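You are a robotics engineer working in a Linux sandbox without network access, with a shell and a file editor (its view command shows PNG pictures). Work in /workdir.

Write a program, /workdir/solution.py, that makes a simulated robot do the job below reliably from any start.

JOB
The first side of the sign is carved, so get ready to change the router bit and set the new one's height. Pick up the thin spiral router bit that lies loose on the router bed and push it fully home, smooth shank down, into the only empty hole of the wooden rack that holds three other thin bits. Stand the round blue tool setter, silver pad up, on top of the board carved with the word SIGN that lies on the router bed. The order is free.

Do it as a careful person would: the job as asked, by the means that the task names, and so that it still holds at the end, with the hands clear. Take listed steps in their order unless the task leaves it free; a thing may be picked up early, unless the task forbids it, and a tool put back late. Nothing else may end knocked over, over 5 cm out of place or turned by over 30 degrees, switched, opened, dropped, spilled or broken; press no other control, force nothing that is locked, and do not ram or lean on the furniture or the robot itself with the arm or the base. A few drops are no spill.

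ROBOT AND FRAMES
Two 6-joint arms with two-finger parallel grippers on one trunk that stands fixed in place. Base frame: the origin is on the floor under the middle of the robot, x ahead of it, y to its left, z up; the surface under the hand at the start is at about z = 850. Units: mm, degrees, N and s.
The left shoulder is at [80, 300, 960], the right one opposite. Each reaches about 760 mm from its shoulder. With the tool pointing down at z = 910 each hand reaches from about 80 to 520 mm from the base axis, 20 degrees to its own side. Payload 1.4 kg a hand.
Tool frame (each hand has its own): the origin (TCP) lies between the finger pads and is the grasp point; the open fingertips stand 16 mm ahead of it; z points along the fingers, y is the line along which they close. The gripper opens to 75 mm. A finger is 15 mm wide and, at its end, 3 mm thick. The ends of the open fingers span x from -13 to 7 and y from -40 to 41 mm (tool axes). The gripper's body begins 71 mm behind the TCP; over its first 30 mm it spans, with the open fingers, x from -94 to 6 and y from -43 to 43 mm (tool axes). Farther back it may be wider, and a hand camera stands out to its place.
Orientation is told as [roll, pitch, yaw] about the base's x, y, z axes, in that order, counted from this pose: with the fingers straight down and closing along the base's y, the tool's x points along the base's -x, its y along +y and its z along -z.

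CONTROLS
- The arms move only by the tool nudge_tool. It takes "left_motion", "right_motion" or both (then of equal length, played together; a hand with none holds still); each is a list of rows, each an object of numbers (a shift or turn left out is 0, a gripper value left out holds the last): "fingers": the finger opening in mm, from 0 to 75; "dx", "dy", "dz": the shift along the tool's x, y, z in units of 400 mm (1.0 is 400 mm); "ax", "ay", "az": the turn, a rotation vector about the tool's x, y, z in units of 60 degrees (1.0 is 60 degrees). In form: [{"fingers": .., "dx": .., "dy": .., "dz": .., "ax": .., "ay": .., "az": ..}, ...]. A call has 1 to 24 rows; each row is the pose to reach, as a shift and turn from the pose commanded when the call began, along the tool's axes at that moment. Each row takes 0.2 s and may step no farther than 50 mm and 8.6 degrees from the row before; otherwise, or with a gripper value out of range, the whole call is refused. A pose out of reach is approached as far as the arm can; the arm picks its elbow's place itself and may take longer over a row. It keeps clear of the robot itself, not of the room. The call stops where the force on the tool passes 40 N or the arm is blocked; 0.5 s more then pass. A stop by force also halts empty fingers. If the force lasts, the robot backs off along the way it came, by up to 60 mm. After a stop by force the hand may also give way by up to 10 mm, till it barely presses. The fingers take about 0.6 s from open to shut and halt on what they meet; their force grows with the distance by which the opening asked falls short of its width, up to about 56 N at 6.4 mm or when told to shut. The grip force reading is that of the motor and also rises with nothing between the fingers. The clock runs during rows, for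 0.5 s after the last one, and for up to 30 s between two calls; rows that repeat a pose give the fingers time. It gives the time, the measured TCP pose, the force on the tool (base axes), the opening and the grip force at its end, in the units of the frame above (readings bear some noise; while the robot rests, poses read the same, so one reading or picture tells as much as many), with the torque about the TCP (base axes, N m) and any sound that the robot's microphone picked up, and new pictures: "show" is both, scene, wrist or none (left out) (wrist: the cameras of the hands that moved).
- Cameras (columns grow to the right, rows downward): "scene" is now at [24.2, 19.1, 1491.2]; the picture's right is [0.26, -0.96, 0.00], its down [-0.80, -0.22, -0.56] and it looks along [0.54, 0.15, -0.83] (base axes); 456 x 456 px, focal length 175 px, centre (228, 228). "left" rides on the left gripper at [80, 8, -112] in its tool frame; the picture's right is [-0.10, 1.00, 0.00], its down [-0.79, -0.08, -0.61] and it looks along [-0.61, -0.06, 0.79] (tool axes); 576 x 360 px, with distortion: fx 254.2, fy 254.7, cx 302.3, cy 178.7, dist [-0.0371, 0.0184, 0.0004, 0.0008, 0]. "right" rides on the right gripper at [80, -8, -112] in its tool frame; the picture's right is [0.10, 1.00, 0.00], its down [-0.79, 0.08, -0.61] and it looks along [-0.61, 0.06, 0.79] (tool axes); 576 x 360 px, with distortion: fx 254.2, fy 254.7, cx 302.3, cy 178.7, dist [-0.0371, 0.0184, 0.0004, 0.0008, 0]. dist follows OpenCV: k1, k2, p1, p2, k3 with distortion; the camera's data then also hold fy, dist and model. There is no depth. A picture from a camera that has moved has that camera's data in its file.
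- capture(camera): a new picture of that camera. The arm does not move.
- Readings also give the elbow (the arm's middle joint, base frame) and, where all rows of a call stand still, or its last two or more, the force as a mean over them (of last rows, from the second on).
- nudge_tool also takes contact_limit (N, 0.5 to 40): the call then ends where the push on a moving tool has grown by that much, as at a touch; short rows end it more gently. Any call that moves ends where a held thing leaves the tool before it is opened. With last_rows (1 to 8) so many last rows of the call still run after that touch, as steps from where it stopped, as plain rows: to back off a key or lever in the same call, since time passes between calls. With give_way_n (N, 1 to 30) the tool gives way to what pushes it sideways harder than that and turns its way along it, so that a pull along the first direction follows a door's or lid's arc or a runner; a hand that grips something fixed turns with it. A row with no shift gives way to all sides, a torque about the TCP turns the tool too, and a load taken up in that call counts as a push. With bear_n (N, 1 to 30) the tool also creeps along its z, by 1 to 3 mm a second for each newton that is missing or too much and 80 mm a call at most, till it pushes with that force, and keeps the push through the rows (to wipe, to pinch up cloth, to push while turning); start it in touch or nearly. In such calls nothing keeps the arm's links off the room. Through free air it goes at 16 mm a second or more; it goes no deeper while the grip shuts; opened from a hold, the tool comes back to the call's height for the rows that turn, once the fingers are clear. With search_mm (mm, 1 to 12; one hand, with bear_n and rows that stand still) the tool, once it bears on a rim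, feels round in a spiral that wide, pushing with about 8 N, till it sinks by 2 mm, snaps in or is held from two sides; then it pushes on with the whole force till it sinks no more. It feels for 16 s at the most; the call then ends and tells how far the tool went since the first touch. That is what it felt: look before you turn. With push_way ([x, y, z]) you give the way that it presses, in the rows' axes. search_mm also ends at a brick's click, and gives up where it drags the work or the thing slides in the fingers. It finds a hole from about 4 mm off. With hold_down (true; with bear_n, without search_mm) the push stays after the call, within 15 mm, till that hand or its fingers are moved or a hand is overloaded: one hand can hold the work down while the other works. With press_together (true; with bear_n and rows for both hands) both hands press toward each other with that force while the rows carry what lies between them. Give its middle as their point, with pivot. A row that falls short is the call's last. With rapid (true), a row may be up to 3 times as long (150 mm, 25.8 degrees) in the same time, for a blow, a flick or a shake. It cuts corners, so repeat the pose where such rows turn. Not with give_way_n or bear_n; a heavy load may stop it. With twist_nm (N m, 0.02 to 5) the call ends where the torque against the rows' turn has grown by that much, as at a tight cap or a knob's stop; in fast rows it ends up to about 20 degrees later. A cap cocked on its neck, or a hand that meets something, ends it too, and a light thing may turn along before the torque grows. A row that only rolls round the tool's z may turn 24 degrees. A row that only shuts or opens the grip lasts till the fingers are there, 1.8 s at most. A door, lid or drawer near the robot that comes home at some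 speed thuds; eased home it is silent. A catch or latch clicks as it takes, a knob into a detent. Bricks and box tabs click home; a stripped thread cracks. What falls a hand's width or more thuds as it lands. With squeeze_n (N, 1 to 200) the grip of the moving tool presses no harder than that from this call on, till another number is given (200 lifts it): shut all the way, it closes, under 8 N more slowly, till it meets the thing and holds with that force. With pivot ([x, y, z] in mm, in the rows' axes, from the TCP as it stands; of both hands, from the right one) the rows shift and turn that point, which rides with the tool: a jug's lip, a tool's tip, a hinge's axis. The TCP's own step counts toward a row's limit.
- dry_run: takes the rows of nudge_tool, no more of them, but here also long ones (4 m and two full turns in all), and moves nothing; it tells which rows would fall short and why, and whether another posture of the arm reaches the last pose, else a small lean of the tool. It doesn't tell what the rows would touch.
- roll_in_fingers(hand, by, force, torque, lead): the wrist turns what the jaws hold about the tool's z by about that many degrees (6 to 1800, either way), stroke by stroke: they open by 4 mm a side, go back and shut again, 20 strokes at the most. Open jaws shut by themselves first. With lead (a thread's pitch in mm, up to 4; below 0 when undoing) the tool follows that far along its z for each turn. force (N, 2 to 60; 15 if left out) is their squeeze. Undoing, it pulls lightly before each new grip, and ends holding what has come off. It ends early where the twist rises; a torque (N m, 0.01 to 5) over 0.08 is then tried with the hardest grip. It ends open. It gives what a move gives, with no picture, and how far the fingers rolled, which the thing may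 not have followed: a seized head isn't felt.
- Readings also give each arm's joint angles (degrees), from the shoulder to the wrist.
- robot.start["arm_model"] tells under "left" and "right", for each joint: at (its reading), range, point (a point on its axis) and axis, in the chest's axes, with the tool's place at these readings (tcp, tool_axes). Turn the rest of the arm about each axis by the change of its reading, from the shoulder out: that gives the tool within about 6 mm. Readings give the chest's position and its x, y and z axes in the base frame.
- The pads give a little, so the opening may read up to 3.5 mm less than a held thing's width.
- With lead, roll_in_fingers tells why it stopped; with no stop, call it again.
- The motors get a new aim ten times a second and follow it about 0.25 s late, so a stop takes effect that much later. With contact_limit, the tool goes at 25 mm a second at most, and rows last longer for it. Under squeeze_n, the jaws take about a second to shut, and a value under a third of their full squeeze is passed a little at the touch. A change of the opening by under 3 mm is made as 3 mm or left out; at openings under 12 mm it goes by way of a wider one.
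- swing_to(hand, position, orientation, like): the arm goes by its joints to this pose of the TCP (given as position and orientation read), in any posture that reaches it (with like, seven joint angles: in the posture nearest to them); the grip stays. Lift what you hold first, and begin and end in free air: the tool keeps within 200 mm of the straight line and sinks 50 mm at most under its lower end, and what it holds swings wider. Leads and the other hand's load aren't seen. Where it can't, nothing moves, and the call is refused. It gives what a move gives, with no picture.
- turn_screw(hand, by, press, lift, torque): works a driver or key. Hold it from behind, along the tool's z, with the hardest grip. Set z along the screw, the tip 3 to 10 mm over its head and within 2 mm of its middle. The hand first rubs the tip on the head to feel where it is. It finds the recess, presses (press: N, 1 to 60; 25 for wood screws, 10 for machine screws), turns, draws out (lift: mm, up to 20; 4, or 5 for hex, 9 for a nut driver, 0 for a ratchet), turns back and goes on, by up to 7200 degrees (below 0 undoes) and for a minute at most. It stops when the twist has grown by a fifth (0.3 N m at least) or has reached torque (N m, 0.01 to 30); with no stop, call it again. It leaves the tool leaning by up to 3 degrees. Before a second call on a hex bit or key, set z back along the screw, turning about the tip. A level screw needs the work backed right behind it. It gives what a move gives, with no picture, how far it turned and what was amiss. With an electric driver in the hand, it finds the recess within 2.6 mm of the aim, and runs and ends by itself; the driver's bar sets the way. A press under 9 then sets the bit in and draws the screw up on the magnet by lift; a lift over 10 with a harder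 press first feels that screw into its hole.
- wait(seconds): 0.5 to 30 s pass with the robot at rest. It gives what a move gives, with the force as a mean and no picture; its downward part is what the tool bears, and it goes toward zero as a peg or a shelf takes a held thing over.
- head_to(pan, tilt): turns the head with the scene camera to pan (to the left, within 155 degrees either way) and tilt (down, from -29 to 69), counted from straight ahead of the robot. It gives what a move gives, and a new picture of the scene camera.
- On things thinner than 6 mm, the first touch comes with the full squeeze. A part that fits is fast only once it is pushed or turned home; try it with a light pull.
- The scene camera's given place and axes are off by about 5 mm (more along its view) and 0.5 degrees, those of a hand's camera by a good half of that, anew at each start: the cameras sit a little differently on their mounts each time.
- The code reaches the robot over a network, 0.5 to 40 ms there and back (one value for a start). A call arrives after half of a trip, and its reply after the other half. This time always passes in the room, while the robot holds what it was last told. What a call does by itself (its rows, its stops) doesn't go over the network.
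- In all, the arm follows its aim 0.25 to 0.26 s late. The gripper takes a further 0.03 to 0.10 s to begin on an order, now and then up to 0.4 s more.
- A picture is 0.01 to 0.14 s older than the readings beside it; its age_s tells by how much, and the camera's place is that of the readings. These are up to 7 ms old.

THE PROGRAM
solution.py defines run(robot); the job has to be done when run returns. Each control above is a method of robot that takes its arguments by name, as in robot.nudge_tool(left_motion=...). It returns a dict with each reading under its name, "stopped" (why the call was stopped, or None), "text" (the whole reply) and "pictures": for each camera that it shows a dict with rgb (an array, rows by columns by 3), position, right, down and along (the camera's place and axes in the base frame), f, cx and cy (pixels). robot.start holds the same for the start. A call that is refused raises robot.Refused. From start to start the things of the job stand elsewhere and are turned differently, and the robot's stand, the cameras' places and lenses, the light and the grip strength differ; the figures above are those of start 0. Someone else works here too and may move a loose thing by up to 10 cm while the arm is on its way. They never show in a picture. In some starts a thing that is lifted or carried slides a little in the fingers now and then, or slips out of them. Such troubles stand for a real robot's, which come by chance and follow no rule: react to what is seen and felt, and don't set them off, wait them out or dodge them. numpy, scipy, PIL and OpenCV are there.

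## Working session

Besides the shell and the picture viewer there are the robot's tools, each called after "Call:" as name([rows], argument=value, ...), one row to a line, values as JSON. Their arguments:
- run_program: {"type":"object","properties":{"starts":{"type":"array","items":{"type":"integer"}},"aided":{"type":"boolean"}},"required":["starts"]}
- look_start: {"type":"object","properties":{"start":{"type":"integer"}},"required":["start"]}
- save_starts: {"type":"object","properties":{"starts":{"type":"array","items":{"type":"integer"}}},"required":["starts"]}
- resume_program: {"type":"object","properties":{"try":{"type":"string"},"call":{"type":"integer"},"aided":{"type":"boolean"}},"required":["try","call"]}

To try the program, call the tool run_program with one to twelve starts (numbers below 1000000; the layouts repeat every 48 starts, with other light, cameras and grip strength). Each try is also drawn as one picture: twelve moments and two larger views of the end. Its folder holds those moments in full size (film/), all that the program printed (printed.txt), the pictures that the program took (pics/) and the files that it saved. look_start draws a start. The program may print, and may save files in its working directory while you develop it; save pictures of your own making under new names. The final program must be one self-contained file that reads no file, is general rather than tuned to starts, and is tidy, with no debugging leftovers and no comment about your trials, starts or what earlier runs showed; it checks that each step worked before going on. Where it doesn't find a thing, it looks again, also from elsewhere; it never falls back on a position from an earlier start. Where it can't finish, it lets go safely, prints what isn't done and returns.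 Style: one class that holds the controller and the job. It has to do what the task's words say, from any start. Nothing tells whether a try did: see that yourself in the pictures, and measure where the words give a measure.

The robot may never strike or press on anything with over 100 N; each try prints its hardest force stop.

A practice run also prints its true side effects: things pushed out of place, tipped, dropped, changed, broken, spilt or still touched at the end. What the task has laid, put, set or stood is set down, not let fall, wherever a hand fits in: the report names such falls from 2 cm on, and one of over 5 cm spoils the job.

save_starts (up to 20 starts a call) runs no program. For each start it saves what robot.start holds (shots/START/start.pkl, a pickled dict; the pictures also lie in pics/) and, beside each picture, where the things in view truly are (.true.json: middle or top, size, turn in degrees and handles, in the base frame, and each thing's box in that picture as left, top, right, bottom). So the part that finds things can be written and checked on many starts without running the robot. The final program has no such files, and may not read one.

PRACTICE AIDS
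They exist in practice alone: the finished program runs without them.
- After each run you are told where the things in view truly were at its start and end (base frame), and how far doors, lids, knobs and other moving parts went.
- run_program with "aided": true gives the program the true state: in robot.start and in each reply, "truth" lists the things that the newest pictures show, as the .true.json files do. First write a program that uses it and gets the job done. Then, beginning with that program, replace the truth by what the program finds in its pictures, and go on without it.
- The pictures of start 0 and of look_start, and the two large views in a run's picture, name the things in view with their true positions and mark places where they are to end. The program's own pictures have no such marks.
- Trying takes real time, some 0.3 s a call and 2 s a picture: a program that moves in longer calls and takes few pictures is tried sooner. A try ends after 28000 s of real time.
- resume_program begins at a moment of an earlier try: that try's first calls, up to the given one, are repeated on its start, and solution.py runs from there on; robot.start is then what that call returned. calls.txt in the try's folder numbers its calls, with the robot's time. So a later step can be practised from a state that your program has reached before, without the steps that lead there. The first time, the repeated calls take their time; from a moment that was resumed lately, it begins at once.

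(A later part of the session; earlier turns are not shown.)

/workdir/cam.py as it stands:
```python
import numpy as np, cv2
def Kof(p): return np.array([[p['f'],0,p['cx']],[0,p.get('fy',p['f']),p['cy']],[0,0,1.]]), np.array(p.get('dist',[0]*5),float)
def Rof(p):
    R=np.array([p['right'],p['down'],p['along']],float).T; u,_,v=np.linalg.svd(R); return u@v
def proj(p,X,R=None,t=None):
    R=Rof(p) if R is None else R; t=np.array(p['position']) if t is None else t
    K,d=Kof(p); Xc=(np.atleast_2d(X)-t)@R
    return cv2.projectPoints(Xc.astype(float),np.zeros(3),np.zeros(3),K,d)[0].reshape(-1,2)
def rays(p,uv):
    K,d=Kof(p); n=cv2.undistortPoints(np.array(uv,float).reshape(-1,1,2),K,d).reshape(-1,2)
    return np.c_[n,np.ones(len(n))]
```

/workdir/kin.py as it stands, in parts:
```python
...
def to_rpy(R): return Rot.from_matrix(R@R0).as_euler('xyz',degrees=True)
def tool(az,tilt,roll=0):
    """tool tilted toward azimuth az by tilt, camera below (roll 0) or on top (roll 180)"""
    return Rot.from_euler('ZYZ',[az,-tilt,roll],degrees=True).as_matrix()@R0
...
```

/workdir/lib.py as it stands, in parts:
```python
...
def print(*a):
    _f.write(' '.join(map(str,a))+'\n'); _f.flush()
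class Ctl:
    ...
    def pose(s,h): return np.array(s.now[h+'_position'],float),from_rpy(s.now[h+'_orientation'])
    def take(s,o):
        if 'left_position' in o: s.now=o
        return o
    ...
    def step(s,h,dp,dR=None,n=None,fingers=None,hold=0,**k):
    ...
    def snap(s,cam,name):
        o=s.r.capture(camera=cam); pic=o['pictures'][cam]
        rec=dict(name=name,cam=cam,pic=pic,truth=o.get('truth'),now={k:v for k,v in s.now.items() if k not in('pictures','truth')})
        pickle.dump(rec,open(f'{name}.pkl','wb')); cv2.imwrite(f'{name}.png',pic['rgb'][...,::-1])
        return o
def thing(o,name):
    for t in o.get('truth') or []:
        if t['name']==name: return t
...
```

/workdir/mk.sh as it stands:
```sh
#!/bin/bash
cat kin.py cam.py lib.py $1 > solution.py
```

```bash
cd /workdir && cat vis.py && cat e3.py
```

```text
import cv2
import numpy as np
from scipy.optimize import least_squares
from scipy.spatial.transform import Rotation
from scipy.special import ndtr

UP = np.array([0.0, 0.0, 1.0])
BED = 850.0
RACK = np.array([122.0, 40.0, 20.0])
SLOTS = np.array([-42.0, -14.0, 14.0, 42.0])
BIT_OUT = 22.0
BIT_LENGTH, BIT_RADIUS = 38.0, 1.6
SIGN = np.array([221.0, 192.0, 12.0])


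def unit(v):
    return np.asarray(v, float) / np.linalg.norm(v)


def turn(vector):
    """Rotation matrix of a rotation vector in degrees."""
    return Rotation.from_rotvec(np.array(vector, float), degrees=True).as_matrix()


def turn_of(matrix):
    return Rotation.from_matrix(matrix).as_rotvec(degrees=True)


def blur(image, sigma):
    return cv2.GaussianBlur(image, (0, 0), sigma)


def make_view(picture):
    """A picture freed of distortion, with its lens K, axes R and place t."""
    K = np.array([[picture["f"], 0, picture["cx"]], [0, picture.get("fy", picture["f"]), picture["cy"]], [0, 0, 1.0]])
    rgb = np.asarray(picture["rgb"], np.float32)
    if "dist" in picture:
        maps = cv2.initUndistortRectifyMap(K, np.array(picture["dist"], float), None, K, rgb.shape[1::-1], cv2.CV_32FC1)
        rgb = cv2.remap(rgb, *maps, cv2.INTER_CUBIC, borderMode=cv2.BORDER_REPLICATE).clip(0, 255)
    R = Rotation.from_matrix(np.array([picture["right"], picture["down"], picture["along"]], float).T).as_matrix()
    soft = blur(rgb, 1.0)
    chroma = soft[..., 0] - soft[..., 2]
    hue = (soft[..., 1] - soft[..., 2]) / np.maximum(chroma, 1)
    wood = (chroma > 0.3 * soft[..., 0]) & (chroma > 25) & (hue > 0.35) & (hue < 0.85)
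    return dict(rgb=rgb, K=K, R=R, t=np.array(picture["position"], float), hue=hue, wood=wood)


def project(view, points):
    p = (np.asarray(points, float) - view["t"]) @ view["R"] @ view["K"].T
    return p[..., :2] / np.maximum(p[..., 2:], 1e-3)


def rays(view, pixels):
    pixels = np.asarray(pixels, float)
    return np.concatenate([pixels, np.ones_like(pixels[..., :1])], -1) @ np.linalg.inv(view["K"]).T @ view["R"].T


def on_level(view, pixels, z):
    d = rays(view, pixels)
    return view["t"] + d * (z - view["t"][2]) / np.minimum(d[..., 2:], -1e-3)


def plan(view, image, z, centre, half, step, yaw=0.0):
    """The image as seen from above on the level z, and the place of each of its cells."""
    k = np.arange(-half, half + step / 2, step)
    grid = np.stack([*np.meshgrid(k, k), np.zeros((len(k), len(k)))], -1) @ turn(UP * yaw).T + [centre[0], centre[1], z]
    uv = project(view, grid).astype(np.float32)
    return cv2.remap(image.astype(np.float32), uv, None, cv2.INTER_LINEAR), grid


def find_boards(view, size, tint, centre, half, seen=0.6):
    """Boards of this size whose wood is yellower (tint 1) or redder (tint -1) than all round them.

    Gives (contrast, middle of the top, yaw of the long side), the clearest first."""
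    if view["wood"].sum() < 500:
        return []
    step, rim = max(2.0, size[1] / 25), 14.0
    weight = cv2.erode(view["wood"].astype(np.float32), np.ones((3, 3)))
    value = np.clip(tint * (view["hue"] - np.median(view["hue"][view["wood"]])), -0.1, 0.1) * weight
    layers = np.dstack([value, weight])
    found = []
    for yaw in range(0, 180, 5):
        top, grid = plan(view, layers, BED + 0.75 * size[2], centre, half + size[0] / 2 + 2 * rim, step, yaw)

        def box(length, width, x, y):
            mean = cv2.blur(top, (int(length / step) | 1, int(width / step) | 1))
            mean = np.roll(mean, (-round(y / step), -round(x / step)), (0, 1))
            return mean[..., 0] / np.maximum(mean[..., 1], 0.05), mean[..., 1]

        inside, share = box(size[0], size[1], 0, 0)
        sides = [box(rim, size[1], s * (size[0] + rim + 8) / 2, 0) for s in (-1, 1)]
        sides += [box(size[0], rim, 0, s * (size[1] + rim + 8) / 2) for s in (-1, 1)]
        steps = np.array([np.where(part > 0.25, inside - outside, 0.0) for outside, part in sides])
        score = (steps.min(0) + steps.mean(0)) / 2 * np.clip((share - seen) / 0.1, 0, 1)
        score[np.linalg.norm(grid[..., :2] - centre[:2], axis=-1) > half] = 0
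        peaks = (score == cv2.dilate(score, np.ones((9, 9)))) & (score > 0.008)
        found += [(float(s), np.array([p[0], p[1], BED + size[2]]), float(yaw)) for s, p in zip(score[peaks], grid[peaks])]
    boards = []
    for board in sorted(found, key=lambda b: -b[0]):
        if all(np.linalg.norm(board[1] - other[1]) > 0.6 * size[0] for other in boards):
            boards.append(board)
    return boards


def darkness(view, size=13):
    """How much darker than the wood round them thin things are, from 0 to 1."""
    level = view["rgb"][..., 0] + view["rgb"][..., 1]
    shape = cv2.getStructuringElement(cv2.MORPH_ELLIPSE, (size, size))
    ground = blur(cv2.morphologyEx(blur(level, 1.0), cv2.MORPH_CLOSE, shape), 1.0)
    return 1 - level / np.maximum(ground, 20)


def segment_distance(points, a, b):
    along = np.clip((points - a) @ (b - a) / max((b - a) @ (b - a), 1e-9), 0, 1)
    return np.linalg.norm(points - a - along[:, None] * (b - a), axis=1)


def explain(columns, values):
    """What is left of the values after the best mix of the columns, and that mix."""
    A = np.array(columns).T
    mix = np.linalg.solve(A.T @ A + 1e-3 * np.eye(A.shape[1]), A.T @ values)
    return values - A @ mix, mix


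def fit_rack(view, middle, axes, hidden, filled=None, rough=True):
    """Fits the rack's outline, bits and holes to the picture.

    middle and axes are a guess of the top's middle and the rack's axes; hidden masks the gripper; filled tells
    which holes hold a bit, if that is known. Gives the fitted pose, how dark each hole is and how much of a bit
    stands in each."""
    rgb, K = view["rgb"], view["K"]
    dark = darkness(view)
    chroma = rgb[..., 0] - rgb[..., 2]
    usable = ~hidden & (cv2.erode(cv2.morphologyEx(view["wood"].astype(np.uint8), cv2.MORPH_CLOSE, np.ones((9, 9))), np.ones((3, 3))) > 0)
    if usable.sum() < 2000:
        return None
    tint = (rgb[..., 1] - rgb[..., 2] - np.median(view["hue"][usable]) * chroma) / np.median(chroma[usable])
    a, b, h = RACK[0] / 2, RACK[1] / 2, RACK[2]
    ring = np.array([[a, b, 0], [-a, b, 0], [-a, -b, 0], [a, -b, 0]])
    faces = [ring] + [np.array([p, p - h * UP, q - h * UP, q]) for p, q in zip(ring, np.roll(ring, -1, 0))]
    slots = np.outer(SLOTS, [1, 0, 0])
    pose = lambda x: (middle + x[:3], turn(x[3:]) @ axes)

    def pixels_near(x, outlines, width, mask, solid):
        origin, R = pose(x)
        canvas = np.zeros(mask.shape, np.uint8)
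        for outline in outlines:
            line = np.round(project(view, origin + outline @ R.T)).clip(-2000, 2000).astype(np.int32)
            cv2.polylines(canvas, [line], True, 1, int(width))
        v, u = np.nonzero((canvas > 0) & mask)
        return np.column_stack([u, v]).astype(float), (v, u)

    def face_columns(x, uv, shown, sigma):
        origin, R = pose(x)
        ramp = (uv - uv.mean(0)) / 100
        columns = [np.ones(len(uv)), ramp[:, 0], ramp[:, 1]]
        for face in shown:
            quad = project(view, origin + face @ R.T)
            edge = np.roll(quad, -1, 0) - quad
            normal = np.column_stack([edge[:, 1], -edge[:, 0]]) / (np.linalg.norm(edge, axis=1)[:, None] + 1e-9)
            c = ndtr((uv @ normal.T - (quad * normal).sum(1)) / sigma)
            cover = np.maximum(c[:, 0] + c[:, 2] - 1, 0) * np.maximum(c[:, 1] + c[:, 3] - 1, 0)
            columns += [cover] + ([cover * ramp[:, 0], cover * ramp[:, 1]] if face is ring else [])
        return columns

    def bit_columns(x, uv, sigma, filled):
        origin, R = pose(x)
        eye, d = (view["t"] - origin) @ R, rays(view, uv) @ R
        flat = eye[:2] - d[:, :2] * eye[2] / np.minimum(d[:, 2:], -1e-3)
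        soft = sigma * np.linalg.norm(eye) / K[0, 0]
        cover = lambda r, radius: ndtr((radius - r) / soft) - ndtr((-radius - r) / soft)
        columns = [np.ones(len(uv))]
        for slot, has_bit in zip(slots[:, :2], filled):
            at = lambda w: eye[:2] + (slot - eye[:2]) * eye[2] / (eye[2] - w)
            lower = cover(np.linalg.norm(flat - slot, axis=1), 1.7)
            columns.append(lower)
            for w in (7, 14, 20) if has_bit else ():
                upper = np.maximum(cover(segment_distance(flat, slot, at(w)), 1.5), lower)
                columns.append(upper - lower)
                lower = upper
        return columns

    x = np.zeros(6)
    stages = [(5.0, False), (2.5, False)] * rough + [(2.0, True), (1.1, True), (1.1, True)]
    holds = [True] * 4 if filled is None else filled
    for sigma, with_bits in stages:
        origin, R = pose(x)
        eye = (view["t"] - origin) @ R
        shown = [f for f in faces if np.cross(f[1] - f[0], f[2] - f[1]) @ (eye - f[0]) > 0]
        extra = np.sqrt(max(sigma ** 2 - 1.0, 0.2))
        share = np.maximum(blur(usable.astype(np.float32), extra), 1e-3)
        edge_uv, edge_at = pixels_near(x, shown, 4 * sigma + 6, usable, False)
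        stems = [np.array([s, s + UP * BIT_OUT * has_bit]) for s, has_bit in zip(slots, holds)]
        stem_uv, stem_at = pixels_near(x, stems, 4 * sigma + 10, ~hidden, False)
        if len(edge_uv) < 300 or len(stem_uv) < 60:
            return None
        thin = max(1, int(sigma))
        edge_uv, edge_value = edge_uv[::thin], (blur(tint * usable, extra) / share)[edge_at][::thin]
        stem_value = blur(dark, extra)[stem_at]

        def misfit(x):
            parts = [explain(face_columns(x, edge_uv, shown, sigma), edge_value)[0] / 0.03, x[3:5] / 3.0, x[2:3] / 6.0]
            if with_bits:
                parts.append(explain(bit_columns(x, stem_uv, sigma, holds), stem_value)[0] / 0.12)
            else:
                parts += [x[3:5] / 0.7, x[2:3] / 2.0]
            return np.concatenate(parts)

        x = least_squares(lambda y: misfit(y - 100), x + 100, diff_step=2e-4, max_nfev=12, xtol=1e-4).x - 100
        if with_bits:
            probe_uv, probe_at = pixels_near(x, [np.array([s, s + UP * BIT_OUT]) for s in slots], 14, ~hidden, False)
            if len(probe_uv) < 60:
                return None
            mix = explain(bit_columns(x, probe_uv, sigma, [True] * 4), blur(dark, extra)[probe_at])[1][1:].reshape(4, 4)
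            if filled is None:
                holds = list(mix[:, 1:3].mean(1) > 0.2)
    origin, R = pose(x)
    left, contrast = explain(face_columns(x, edge_uv, shown, sigma), edge_value)
    return dict(middle=origin, axes=R, holes=mix[:, 0], stems=mix[:, 1:3].mean(1), contrast=-contrast[3], misfit=float(np.std(left)))


def hand_mask(view, opening):
    """The part of a hand camera's picture that the gripper may cover."""
    w = opening
    outline = [[297 - 0.88 * w - 10, 132], [309 + 0.88 * w + 10, 132], [390 + 1.7 * w, 250], [470 + w, 360], [130 - w, 360], [220 - 1.7 * w, 250]]
    return cv2.fillPoly(np.zeros(view["hue"].shape, np.uint8), [np.array(outline, np.int32)], 1) > 0


def steel(view, size):
    """Like darkness, but also high where a thin thing glints."""
    chroma = blur(view["rgb"][..., 0] - view["rgb"][..., 2], 0.6)
    shape = cv2.getStructuringElement(cv2.MORPH_ELLIPSE, (size, size))
    ground = blur(cv2.morphologyEx(blur(chroma, 1.0), cv2.MORPH_CLOSE, shape), 1.0)
    return np.maximum(darkness(view, size), 0.9 - chroma / np.maximum(ground, 10))


def find_bits(view, hidden):
    """Thin dark rods of the bit's size that lie alone on the bed: (clearness, one end, other end)."""
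    mark = blur(steel(view, 15), 0.7)
    count, labels, stats, _ = cv2.connectedComponentsWithStats((mark > 0.17).astype(np.uint8))
    bed_hue = np.median(view["hue"][view["wood"]]) if view["wood"].any() else 0
    found = []
    for i in range(1, count):
        if not 12 <= stats[i, 4] <= 1500:
            continue
        blob = labels == i
        v, u = np.nonzero(blob & (mark > 0.45 * np.percentile(mark[blob], 85)))
        rim = cv2.dilate(blob.astype(np.uint8), np.ones((13, 13))) > cv2.dilate(blob.astype(np.uint8), np.ones((7, 7)))
        if hidden[rim].any() or rim[[0, -1]].any() or rim[:, [0, -1]].any() or view["wood"][rim].mean() < 0.9:
            continue
        points = on_level(view, np.column_stack([u, v]), BED + BIT_RADIUS)
        middle = points.mean(0)
        axes = np.linalg.svd(points - middle, full_matrices=False)[2]
        along, across = (points - middle) @ axes[0], (points - middle) @ axes[1]
        length, width = np.ptp(along), 3.5 * across.std()
        if 27 < length < 52 and width < 8 and abs(np.median(view["hue"][rim]) - bed_hue) < 0.028:
            clear = mark[v, u].mean() * np.exp(-((length - BIT_LENGTH - 1) / 9) ** 2) * min(1, 5 / width)
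            found.append((float(clear), middle + along.min() * axes[0], middle + along.max() * axes[0]))
    return sorted(found, key=lambda b: -b[0])
def both(c,pl,Rl,pr,Rr,n,f=None):
    m={}
    for h,p,R in (('left',pl,Rl),('right',pr,Rr)):
        p0,R0_=c.pose(h); d=R0_.T@(np.array(p)-p0); a=Rot.from_matrix(R0_.T@R).as_rotvec(degrees=True)
        m[h+'_motion']=[dict(zip(('dx','dy','dz','ax','ay','az'),map(float,np.r_[d/400,a/60]*i/n))) for i in range(1,n+1)]
    c.take(c.r.nudge_tool(**m))
def run(robot):
    c=Ctl(robot)
    both(c,[397,300,970],tool(0,0),[397,-300,970],tool(0,0),3)
    both(c,[210,340,1000],tool(10,0),[210,-340,1000],tool(-10,0),6)
    robot.head_to(pan=10,tilt=52)
    o=c.snap('scene','head')
    S=np.array(thing(o,'tool setter')['centre']); G=np.array(thing(o,'carved sign')['centre'])
    c.go('right',[330,-250,1010],tool(10,10),fingers=0,it=1)
    o=c.snap('right','survey'); Rk=np.array(thing(o,'bit rack')['centre']); H=Rk+[0,42,10]; B=Rk+[-11,140,-8.4]
    a=np.clip((H[0]-480)*.2,0,30)
    c.go('right',H+[15,20,85],tool(10,a+5),it=1); c.snap('right','near')
    c.go('right',B+[0,0,60],tool(0,a+5),it=1); c.snap('right','bit')
    R=tool(0,40); c.go('right',B+[-10,0,25]-16*R[:,2],R,fingers=20,it=1); c.snap('right','low')
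    c.step('right',[0,0,70],fingers=0)
    az=np.degrees(np.arctan2(H[1]+300,H[0]-60))-65
    c.go('right',[min(H[0],500)-30,H[1]+40,970],tool(az-30,20,120),it=1)
    R=tool(az,50,180); u=np.array([np.cos(np.radians(az)),np.sin(np.radians(az)),0])
    c.go('right',H-u*16+[0,0,45]-16*R[:,2],R,it=1); c.snap('right','over')
    c.go('right',H+[0,0,36]-16*R[:,2],R,it=1); c.snap('right','hidden')
    for nm,P in (('setter',S),('sign',G)):
        d=P[:2]-[60,300]; az=np.degrees(np.arctan2(d[1],d[0])); r=np.linalg.norm(d); a=np.clip((r-380)*.2,0,40)
        c.go('left',P+[0,0,110 if nm=='setter' else 150],tool(az,a+5),it=1); c.snap('left',nm)
```

View /workdir/start0/pics/000_scene.png

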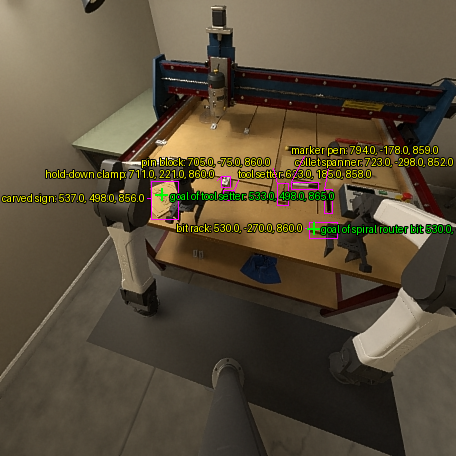

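```bash
cd /workdir && cat mont.py crop.py && python mont.py v/a.png 3 0.8 runs/012_start1/{survey,near,bit,low,over,hidden,setter,sign}.png runs/008_start3/a0.png && cat e2.py | head -60; python - <<E
import pickle
s=pickle.load(open('shots/0/start.pkl','rb'))
print(s['arm_model']['right'])
print(s.keys())
E
```

```text
import sys,cv2,numpy as np
out=sys.argv[1]; cols=int(sys.argv[2]); s=float(sys.argv[3]); ims=[cv2.imread(p) for p in sys.argv[4:]]
H=max(i.shape[0] for i in ims);W=max(i.shape[1] for i in ims)
rows=(len(ims)+cols-1)//cols; M=np.zeros((rows*H,cols*W,3),np.uint8)
for k,i in enumerate(ims): M[k//cols*H:k//cols*H+i.shape[0],k%cols*W:k%cols*W+i.shape[1]]=i
M=(255*(M/255.)**0.75).astype(np.uint8)
cv2.imwrite(out,cv2.resize(M,None,fx=s,fy=s,interpolation=cv2.INTER_CUBIC if s>1 else cv2.INTER_AREA))
import sys,cv2,numpy as np
out=sys.argv[1]; cols=int(sys.argv[2]); s=float(sys.argv[3]); x0,y0,x1,y1=map(int,sys.argv[4].split(','))
ims=[cv2.resize(cv2.imread(p)[y0:y1,x0:x1],None,fx=s,fy=s,interpolation=cv2.INTER_CUBIC) for p in sys.argv[5:]]
H,W=ims[0].shape[:2]; rows=(len(ims)+cols-1)//cols; M=np.zeros((rows*(H+2),cols*(W+2),3),np.uint8)
for k,i in enumerate(ims): M[k//cols*(H+2):k//cols*(H+2)+H,k%cols*(W+2):k%cols*(W+2)+W]=i
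M=(255*(M/255.)**0.7).astype(np.uint8); cv2.imwrite(out,M)
def run(robot):
    c=Ctl(robot); h='right'
    c.step(h,[0,0,15]); p0=c.pose(h)[0]
    def rep(t): print(t,c.pose(h)[0]-p0,Q(c),c.now['right_wrist_force'])
    for i in range(4):
        path(c,h,[[0,0,10],[0,0,20],[0,0,20],[0,0,15],[0,0,10],[0,0,5],[0,0,0]]); rep('stroke')
    for d in ([1,0,0],[1,0,0],[-1,0,0],[-1,0,0],[0,1,0],[0,1,0],[0,-1,0],[0,-1,0]):
        path(c,h,np.array([[0,0,10],[0,0,20],[0,0,20],[0,0,15],[0,0,10],[0,0,5],[0,0,0]])+d); rep(f'stroke {d}')
    c.r.wait(seconds=2); c.step(h,[0,0,0]); rep('wait')
    u=np.array([.6,.6,.8])
    for d in ([0,0,0],[0,0,0],[0,0,0],[1,0,0],[1,0,0],[-1,0,0],[-1,0,0],[0,1,0],[0,1,0],[0,0,1],[0,0,1]):
        path(c,h,[u*a+d for a in (10,10,-8,-8,6,6,-4.5,-4.5,3,3,-2,-2,1,0)]); rep(f'dither {d}')
    a=np.array([.5,-.866,0])
    for i in range(8):
        path(c,h,[a*1,a*2]); rep('drag')
    for i in range(8):
        path(c,h,[[0,0,-1],[0,0,-2]]); rep('down')
{'at': [0.26, 26.8, 0.0, 93.32, 60.02, 90.34, -0.26], 'range': [[-148.0, 173.0], [-88.0, 118.0], [0.0, 0.0], [2.0, 175.0], [-88.0, 88.0], [2.0, 178.0], [-118.0, 118.0]], 'point': [[60.0, -300.0, -40.9], [80.0, -299.9, 0.0], [80.0, -299.9, 0.0], [199.0, -299.3, 235.7], [441.0, -298.3, 164.6], [480.4, -298.1, 90.5], [440.8, -298.5, 55.3]], 'axis': [[0.0, 0.0, 1.0], [-0.0045, 1.0, 0.0], [0.0, 0.0, 0.0], [-0.0045, 1.0, 0.0], [-0.0045, 1.0, 0.0], [-1.0, -0.0045, 0.0024], [-0.0024, -0.0059, -1.0]], 'slides': [False, False, False, False, False, False, False], 'tcp': [396.5, -299.7, -75.6], 'tool_axes': [[-1.0, -0.009, 0.0024], [-0.0091, 0.9999, -0.0059], [-0.0024, -0.0059, -1.0]]}
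dict_keys(['stopped', 'text', 'time', 'left_position', 'left_orientation', 'left_wrist_force', 'left_moment', 'left_grip_width', 'left_finger_force', 'left_joint angles', 'left_elbow', 'right_position', 'right_orientation', 'right_wrist_force', 'right_moment', 'right_grip_width', 'right_finger_force', 'right_joint angles', 'right_elbow', 'chest position', 'chest axes', 'head pan, tilt', 'pictures', 'arm_model'])
```

View /workdir/v/a.png

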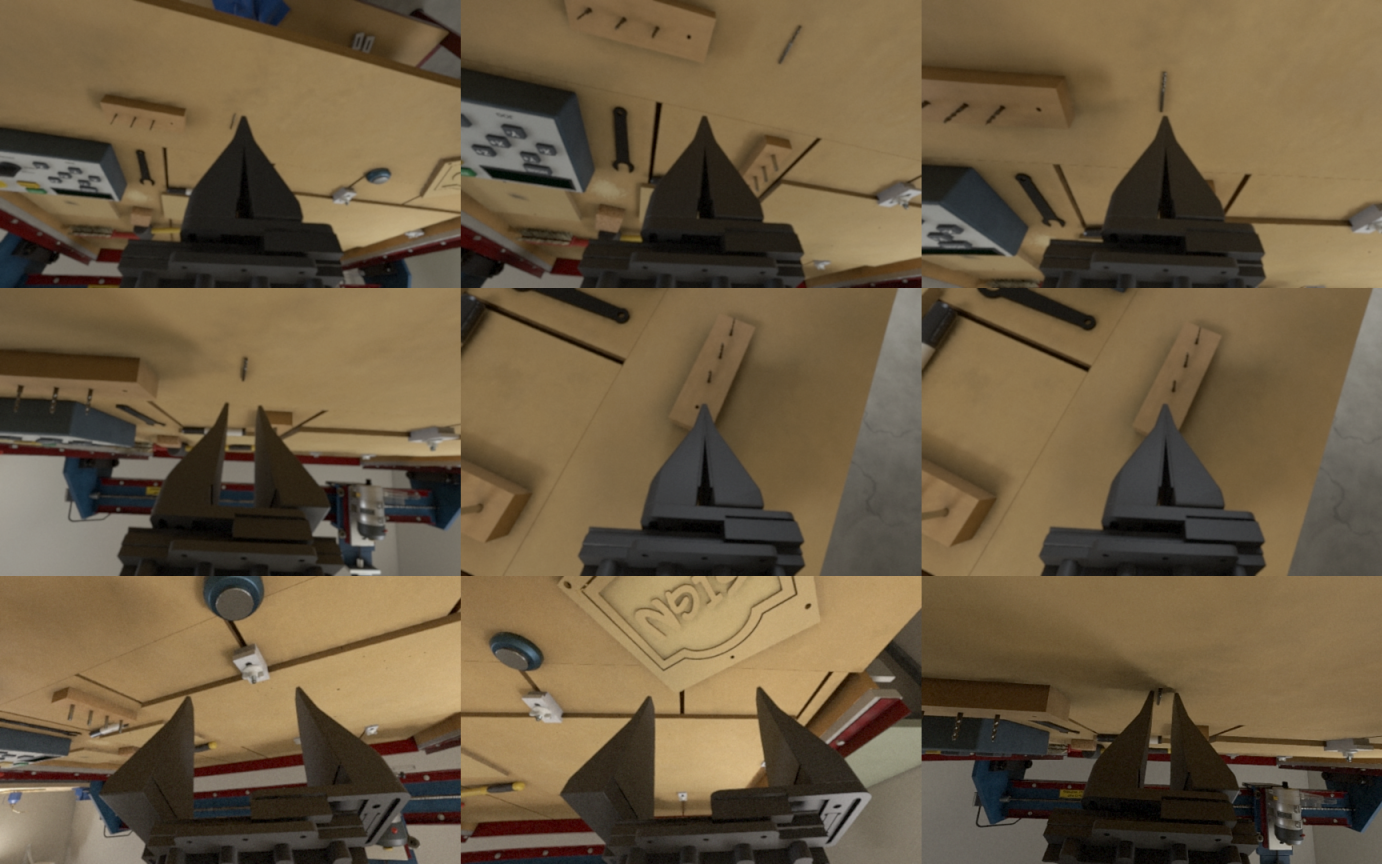

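```bash
cd /workdir && ls runs runs/008_start3 && cat runs/008_start3/calls.txt | cut -c1-150 | head -40; python - <<E
import pickle
r=pickle.load(open('runs/008_start3/a4.pkl','rb'))
for t in r['truth']:
    if t['name'] in ('spiral router bit','bit rack'): print(t)
print(r['now']['text'])
E
cat runs/008_start3/log.txt | cut -c1-220 | head -40
```

```text
runs:
002_start1
005_start3
006_start3
007_start3
008_start3
009_start3
010_start3
011_start3
012_start1
012_start17
012_start22
012_start29
012_start34
012_start35
012_start5
012_start7

runs/008_start3:
a0.pkl
a0.png
a1.pkl
a1.png
a2.pkl
a2.png
a3.pkl
a3.png
a4.pkl
a4.png
calls.txt
film
film.png
log.txt
pics
printed.txt
solution.py
1 1.1 s nudge_tool
2 2.7 s nudge_tool
3 3.6 s nudge_tool
4 4.3 s nudge_tool
5 5.0 s nudge_tool
6 7.3 s nudge_tool
7 7.3 s capture
8 8.8 s nudge_tool
9 8.8 s capture
10 9.8 s nudge_tool
11 9.8 s capture
12 11.7 s nudge_tool
13 14.6 s nudge_tool
14 15.3 s nudge_tool
15 15.3 s capture
16 16.1 s nudge_tool
17 16.8 s nudge_tool
18 16.8 s capture
19 17.5 s nudge_tool
20 18.2 s nudge_tool
21 18.9 s nudge_tool
22 19.7 s nudge_tool
23 20.4 s nudge_tool
24 21.1 s nudge_tool
25 21.8 s nudge_tool
26 22.5 s nudge_tool
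27 23.2 s nudge_tool
28 23.9 s nudge_tool
29 24.7 s nudge_tool
30 25.4 s nudge_tool
31 26.1 s nudge_tool
32 26.8 s nudge_tool
33 27.5 s nudge_tool
34 28.2 s nudge_tool
35 29.0 s nudge_tool
36 29.7 s nudge_tool
37 30.4 s nudge_tool
38 31.1 s nudge_tool
39 31.8 s nudge_tool
40 32.5 s nudge_tool
{'name': 'spiral router bit', 'centre': [427.0, -278.0, 901.0], 'size': [3.0, 3.0, 38.0], 'yaw': -173.0, 'tilt': 176, 'foot_top_z': [882.0, 920.0]}
{'name': 'bit rack', 'centre': [430.0, -320.0, 860.0], 'size': [40.0, 122.0, 20.0], 'yaw': 180.0, 'tilt': 0, 'foot_top_z': [850.0, 870.0]}
time: 16.8
left_position: [397.7, 302.5, 886.3]
left_orientation: [0.1, -0.3, 0.1]
left_wrist_force: [0.9, 0.1, -0.6]
left_moment: [0.02, 0.0, 0.02]
left_grip_width: 75.0
left_finger_force: 0.0
left_joint angles: [-0.4, 26.5, 0.0, 93.2, 59.9, 90.0, -0.3]
left_elbow: [198.1, 301.1, 1195.9]
right_position: [424.6, -268.0, 918.7]
right_orientation: [-1.1, 50.0, 119.0]
right_wrist_force: [-0.3, 0.7, 1.3]
right_moment: [-0.01, 0.0, -0.03]
right_grip_width: 1.4
right_finger_force: 58.1
right_joint angles: [30.2, 22.3, 0.0, 114.8, 42.7, 140.0, -89.4]
right_elbow: [164.1, -240.0, 1204.0]
right joints allow a turn about the tool's z of: [220.0, -20.0]
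chest position: [-0.0, -0.0, 960.1]
chest axes: [[1.0, 0.0, 0.0], [0.0, 1.0, 0.0], [0.0, 0.0, 1.0]]
head pan, tilt: [10.9, 58.7]
right go [ 397 -300  960] err [ 0.9 -0.1 -5.5] [-0.3  1.1  0. ] F [-2.4, -0.4, -2.6] q [0.1, 25.6, 0.0, 79.1, 76.4, 90.3, 0.1]
right go [ 398.1 -183.   902.6] err [0.9 1.4 5.6] [ 0.5 -0.8  0.2] F [4.2, 0.9, 0.8] q [23.5, -0.6, 0.0, 127.5, 16.5, 104.0, 18.8]
right go [ 398.1 -183.   872.6] err [-1.2 -0.5  3.6] [ 0.2 -0.6  0. ] F [0.6, 0.7, 3.6] q [23.5, 2.6, 0.0, 132.3, 8.9, 104.3, 18.8]
right go [ 398.1 -183.   872.6] err [-2.4 -0.9 -3.3] [-0.3  0.5  0.1] F [-4.5, -1.8, 0.5] q [23.4, 3.9, 0.0, 132.2, 8.8, 104.3, 18.8]
right go [ 398.1 -183.   872.6] err [-0.4 -0.1 -1.5] [-0.2  0.1  0.1] F [-0.9, -1.3, -0.4] q [23.5, 3.8, 0.0, 131.9, 8.8, 104.3, 18.8]
STOP stopped in row 8 (right hand): the force on the tool changed by as much as was asked; the 
down tcp [ 403.2 -181.4  860.1] [  0.2 -38.6  -0.2] w 14.4 0.0 F [0.0, 1.3, 0.2] bit ([419.0, -180.0, 852.0], 90.0, 90, [850.0, 853.0])
shut tcp [ 403.  -183.5  860. ] [ -0.3 -38.5  -0.1] w 1.4 57.7 F [0.4, 0.2, -0.8] bit ([419.0, -179.0, 852.0], 90.0, 90, [849.0, 854.0])
up tcp [ 401.4 -184.1  925.3] [ -0.5 -37.6   0.1] w 1.4 58.0 F [2.2, 0.7, -2.2] bit ([417.0, -180.0, 916.0], 90.0, 90, [914.0, 919.0])
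right go [ 440 -230  960] err [-2.8  3.3  4.1] [ 1.4 -2.  -0.7] F [-8.4, -2.4, -3.1] q [19.7, 40.7, 0.0, 56.4, 87.7, 108.1, -8.5]
right go [ 423.9 -257.4  935.3] err [ 1.3 -2.5 -4.6] [ 0.1  0.4 -0.3] F [5.3, 5.3, -0.7] q [31.3, 22.6, 0.0, 110.8, 48.8, 139.7, -87.5]
right go [ 423.9 -257.4  935.3] err [-1.2  0.2 -1.7] [-0.4  0.7  0.4] F [2.6, 0.3, -2.7] q [32.0, 22.2, 0.0, 111.0, 49.4, 140.0, -87.5]
over tcp [ 422.7 -257.2  933.6] [  1.2  50.  121.3] w 1.4 58.2 F [2.6, 0.3, -2.7] bit ([425.0, -269.0, 915.0], -173.0, 178, [896.0, 934.0])
right go [ 423.9 -267.4  915.3] err [0.2 2.7 4. ] [ 0.4 -0.7  0.3] F [1.4, 3.8, 0.6] q [30.7, 22.3, 0.0, 114.7, 42.8, 140.0, -89.2]
right go [ 423.9 -267.4  915.3] err [ 0.7 -0.6  3.4] [ 0.3 -0.6 -0.2] F [-0.3, 0.7, 1.3] q [30.2, 22.3, 0.0, 114.8, 42.7, 140.0, -89.4]
over tcp [ 424.6 -268.   918.7] [ -1.1  50.  119. ] w 1.4 58.1 F [-0.3, 0.7, 1.3] bit ([427.0, -278.0, 901.0], -173.0, 176, [882.0, 920.0])
[1, 0, 0] [1.9 0.6 1.4] [ 2.3 -0.5  1.2] [ 2.8 -0.2  2. ] [4.6 0.8 3.8] [4.6 0.9 3.7] [ 5.5 -0.1  4.2] [ 6.4 -0.3  4.5] [ 6.4 -0.3  4.5] [8.3 0.4 6.3] [8.7 0.1 6.3]
[-1, 0, 0] [0.  0.  0.1] [0.  0.  0.1] [-0.1  0.4  0.1] [-0.6  0.5  0.2] [-0.5  0.6  0.2] [-0.8  0.7  0.1] [-1.2  0.9  0. ] [-1.2  0.9  0. ] [-3.   0.3 -1.3] [-3.9 -0.4 -1.6]
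[0, 1, 0] [-0.1  0.5 -0.1] [-0.9  1.3 -0.3] [-1.   1.2 -0.3] [-1.7  2.1  0. ] [-2.7  2.8  0. ] [-2.5  3.3 -0.3] [-2.3  3.8  0.6] [-2.5  5.5  1.9] [-2.5  5.6  2. ] [-1.8  6.4  2.9]
[0, -1, 0] [0.1 0.  0. ] [ 0.2 -0.4  0. ] [ 0.2 -0.3  0. ] [ 0.5 -0.9  0. ] [ 0.8 -1.1  0. ] [ 0.4 -1.7 -1.1] [ 0.8 -1.9 -1.2] [ 0.6 -2.1 -1.8] [ 0.5 -3.5 -3.1] [ 0.4 -3.5 -3.1]
[0, 0, 1] [ 0.1 -0.4  1. ] [ 0.2 -0.5  1. ] [-0.3 -0.5  1.9] [-0.3 -0.6  1.9] [-0.7 -1.2  2.6] [-0.8 -1.1  2.6] [-1.4 -1.   3.2] [-1.9 -1.5  3.5] [-2.1 -1.4  4.8] [-2.  -1.6  4.9]
[0, 0, -1] [ 0.   0.  -0.1] [0.1 0.  0. ] [0.6 0.  0.3] [0.9 0.2 0.3] [0.9 0.2 0.3] [1.  0.6 0.2] [1.3 0.6 0.1] [1.3 0.6 0.1] [1.9 0.9 0.1] [ 2.1  0.8 -0.3]
```

```bash
cd /workdir && python crop.py v/a.png 3 3 220,40,390,220 runs/008_start3/a{0,1,2,3,4}.png; cat e1.py
```

```text
def run(robot):
    c=Ctl(robot)
    c.go('right',[397,-300,960],tool(0,0),fingers=14,it=1)
    R=tool(0,38)
    c.go('right',np.array([408,-183,890.])-16*R[:,2],R,it=1)
    c.go('right',np.array([408,-183,860.])-16*R[:,2],R,it=3)
    c.step('right',[0,0,-20],n=8,contact_limit=4)
    say(c,c.snap('right','a0'),'down')
    c.step('right',[0,0,0],fingers=0,hold=3)
    say(c,c.snap('right','a1'),'shut')
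    c.step('right',[0,0,70])
    say(c,c.snap('right','a2'),'up')
    R=tool(-60,50,180)
    c.go('right',[440,-230,960],tool(-90,20,120),it=1)
    c.go('right',np.array([430,-268,925.])-16*R[:,2],R)
    say(c,c.snap('right','a3'),'over')
    c.go('right',np.array([430,-278,905.])-16*R[:,2],R)
    say(c,c.snap('right','a4'),'over')
    c.step('right',[0,0,15])
    for d in ([1,0,0],[-1,0,0],[0,1,0],[0,-1,0],[0,0,1],[0,0,-1]):
        p0=c.pose('right')[0]; L=[]
        for i in range(10):
            c.step('right',np.array(d)*.8); L.append(c.pose('right')[0]-p0)
        print(d,*L)
```

View /workdir/v/a.png

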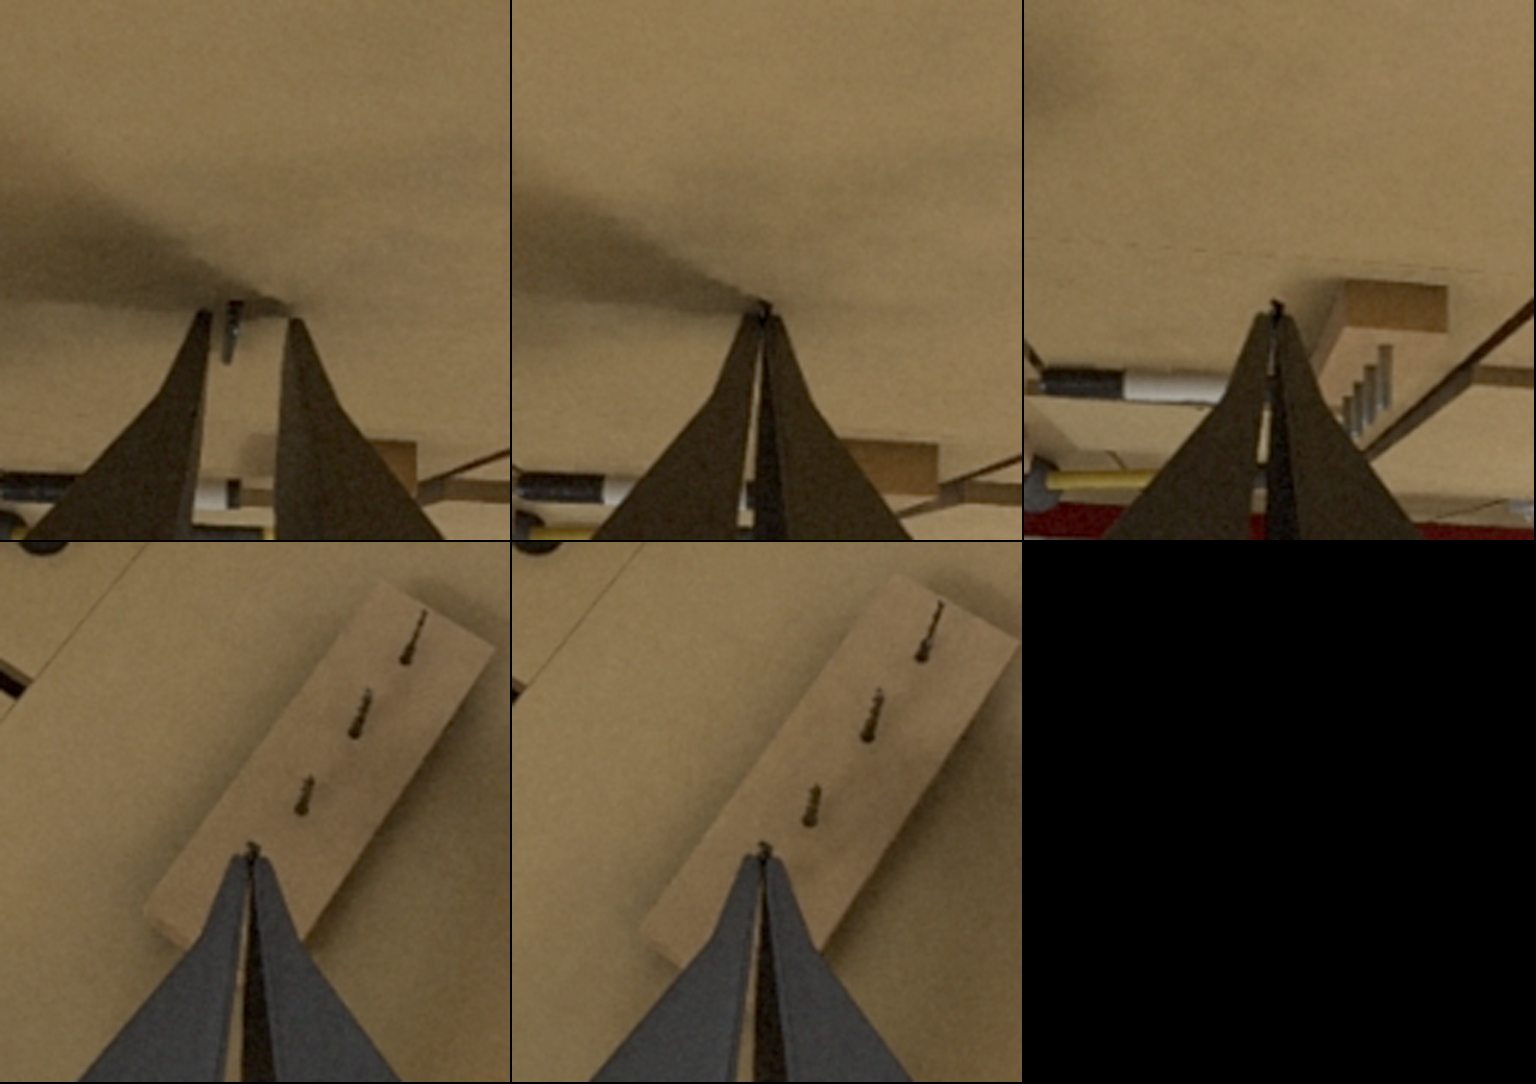

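```bash
cd /workdir && cat > e4.py <<'E'
def tipof(o):
    t=thing(o,'spiral router bit'); return t
def rep(c,tag):
    o=c.now; t=thing(o,'spiral router bit'); k=thing(o,'bit rack'); p,R=c.pose('right')
    print(tag,'tcp',p,to_rpy(R),'F',o['right_wrist_force'],'bit',t and (t['centre'],t['yaw'],t['tilt'],t['foot_top_z']),'rack',k and (k['centre'],k['yaw'],k['tilt']))
def piv(c,d,ang,n,pv):
    p,R=c.pose('right'); d=R.T@np.array(d,float)
    rows=[dict(zip(('dx','dy','dz','ax','ay','az'),map(float,np.r_[d/400,0,ang/60,0]*i/n))) for i in range(1,n+1)]
    return c.rows('right',rows,pivot=[float(x) for x in pv])
def run(robot):
    c=Ctl(robot); h='right'; c.take(robot.wait(seconds=.5)); c.cmd=None
    a=np.array([.5,-.866,0]); b=np.array([.866,.5,0]); H=np.array([430,-278,870.])
    pv=np.array([5.6,0,16])+30*np.array([-.77,0,.64])
    rep(c,'0'); c.step(h,[0,0,12]); rep(c,'up')
    p,R=c.pose(h); s=np.sign(Rot.from_matrix(R.T@tool(-60,30,180)).as_rotvec()[1])
    piv(c,[0,0,0],20*s,4,pv); c.snap(h,'b0'); c.step(h,[0,0,0]); rep(c,'tilted')
    def tip():
        t=thing(c.now,'spiral router bit'); th=np.radians(180-t['tilt'])
        return np.array(t['centre'])-19*np.cos(th)*np.array([0,0,1])-19*np.sin(th)*a
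    for i in range(3):
        e=H-14*a+[0,0,14]-tip(); c.step(h,e); rep(c,f'aim {e}')
    for i in range(14):
        e=(H-tip())@b
        c.step(h,np.array([0,0,-2.])+b*np.clip(.5*e,-1,1)+a*.3,n=2); rep(c,f'down {(tip()-H)@a:.1f} {(tip()-H)@b:.1f}')
        if thing(c.now,'spiral router bit')['foot_top_z'][0]<=870.2: break
    c.step(h,[0,0,-4],n=2); rep(c,'press'); c.snap(h,'b1')
    for i in range(14):
        e=(H-tip())@b
        c.step(h,a*1.5+b*np.clip(.5*e,-1,1)*((tip()-H)@a<-2),n=2); rep(c,f'drag {(tip()-H)@a:.1f} {(tip()-H)@b:.1f}')
        if (tip()-H)@a>3: break
    c.snap(h,'b2')
    for i in range(10):
        piv(c,a*.5+[0,0,-.5],-2*s,2,pv); rep(c,'straight')
    c.snap(h,'b3')
    for i in range(8):
        c.step(h,[0,0,-2],n=2); rep(c,'push')
    c.snap(h,'b4')
E
./mk.sh e4.py
```

```text
(no output)
```

Call:
resume_program(try="runs/008_start3", call=17, aided=true)

```text
start 3: the program ran to its end; ended at 61 s after 54 calls; force stops 0; side effects: bit is still touched; picture: runs/013_start3/film.png
truly, at the start (base frame, mm): spiral router bit middle [419.0, -180.0, 852.0], turned 90.0 degrees; front bit rack hole top [430.0, -278.0, 854.0], turned 180.0 degrees; tool setter middle [409.0, 127.0, 858.0], turned 33.0 degrees; carved sign middle [485.0, 397.0, 856.0], turned 77.0 degrees; engraving router bit middle [430.0, -306.0, 873.0], turned 180.0 degrees; bit rack middle [430.0, -320.0, 860.0], turned 180.0 degrees; ball-nose router bit middle [430.0, -334.0, 873.0], turned 180.0 degrees; tool setter pad middle [409.0, 127.0, 868.0], slid to -0.0 (shut 0.0, open 3.0); forward jog key middle [570.0, -453.0, 903.0], slid to -0.0 (shut 0.0, open 3.0); collet spanner middle [623.0, -348.0, 852.0], turned 0.0 degrees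; locating pin middle [560.0, -125.0, 876.0], turned -90.0 degrees; hold-down clamp middle [611.0, 171.0, 860.0], turned 91.0 degrees; locating pin middle [590.0, -125.0, 876.0], turned -90.0 degrees; down jog key middle [566.0, -508.0, 903.0], slid to -0.0 (shut 0.0, open 3.0); right jog key middle [595.0, -480.0, 903.0], slid to -0.0 (shut 0.0, open 3.0); back jog key middle [620.0, -453.0, 903.0], slid to -0.0 (shut 0.0, open 3.0)
truly, at the end (base frame, mm): spiral router bit middle [435.0, -291.0, 888.0], turned -170.0 degrees; front bit rack hole top [434.0, -286.0, 854.0], turned 179.0 degrees; tool setter middle [409.0, 127.0, 858.0], turned 33.0 degrees; carved sign middle [485.0, 397.0, 856.0], turned 77.0 degrees; engraving router bit middle [434.0, -314.0, 873.0], turned 179.0 degrees; bit rack middle [434.0, -328.0, 860.0], turned 179.0 degrees; ball-nose router bit middle [433.0, -342.0, 873.0], turned 179.0 degrees; fine router bit middle [433.0, -370.0, 873.0], turned 179.0 degrees; tool setter pad middle [409.0, 127.0, 868.0], slid to -0.0 (shut 0.0, open 3.0); collet spanner middle [623.0, -348.0, 852.0], turned 0.0 degrees; pin block middle [605.0, -125.0, 860.0], turned -90.0 degrees; hold-down clamp middle [611.0, 171.0, 860.0], turned 91.0 degrees; right jog key middle [595.0, -480.0, 903.0], slid to -0.0 (shut 0.0, open 3.0); marker pen middle [694.0, -228.0, 859.0], turned -84.0 degrees; home key middle [649.0, -453.0, 903.0], slid to -0.0 (shut 0.0, open 3.0); program dial middle [585.0, -565.0, 909.0], turned to 180.0 degrees (shut 0.0, open 180.0)
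truly, parts that move: tool setter pad slides from 0 (shut) to 3 (open) mm: -0 at the start, -0 to -0 on the way, -0 at the end; forward jog key slides from 0 (shut) to 3 (open) mm: -0 at the start, -0 to -0 on the way, -0 at the end; down jog key slides from 0 (shut) to 3 (open) mm: -0 at the start, -0 to -0 on the way, -0 at the end; right jog key slides from 0 (shut) to 3 (open) mm: -0 at the start, -0 to -0 on the way, -0 at the end; back jog key slides from 0 (shut) to 3 (open) mm: -0 at the start, -0 to -0 on the way, -0 at the end; emergency stop button slides from 0 (shut) to 8 (open) mm: 0 at the start, 0 to 0 on the way, 0 at the end; home key slides from 0 (shut) to 3 (open) mm: -0 at the start, -0 to -0 on the way, -0 at the end; program dial turns from 0 (shut) to 180 (open) degrees: 180 at the start, 180 to 180 on the way, 180 at the end
```

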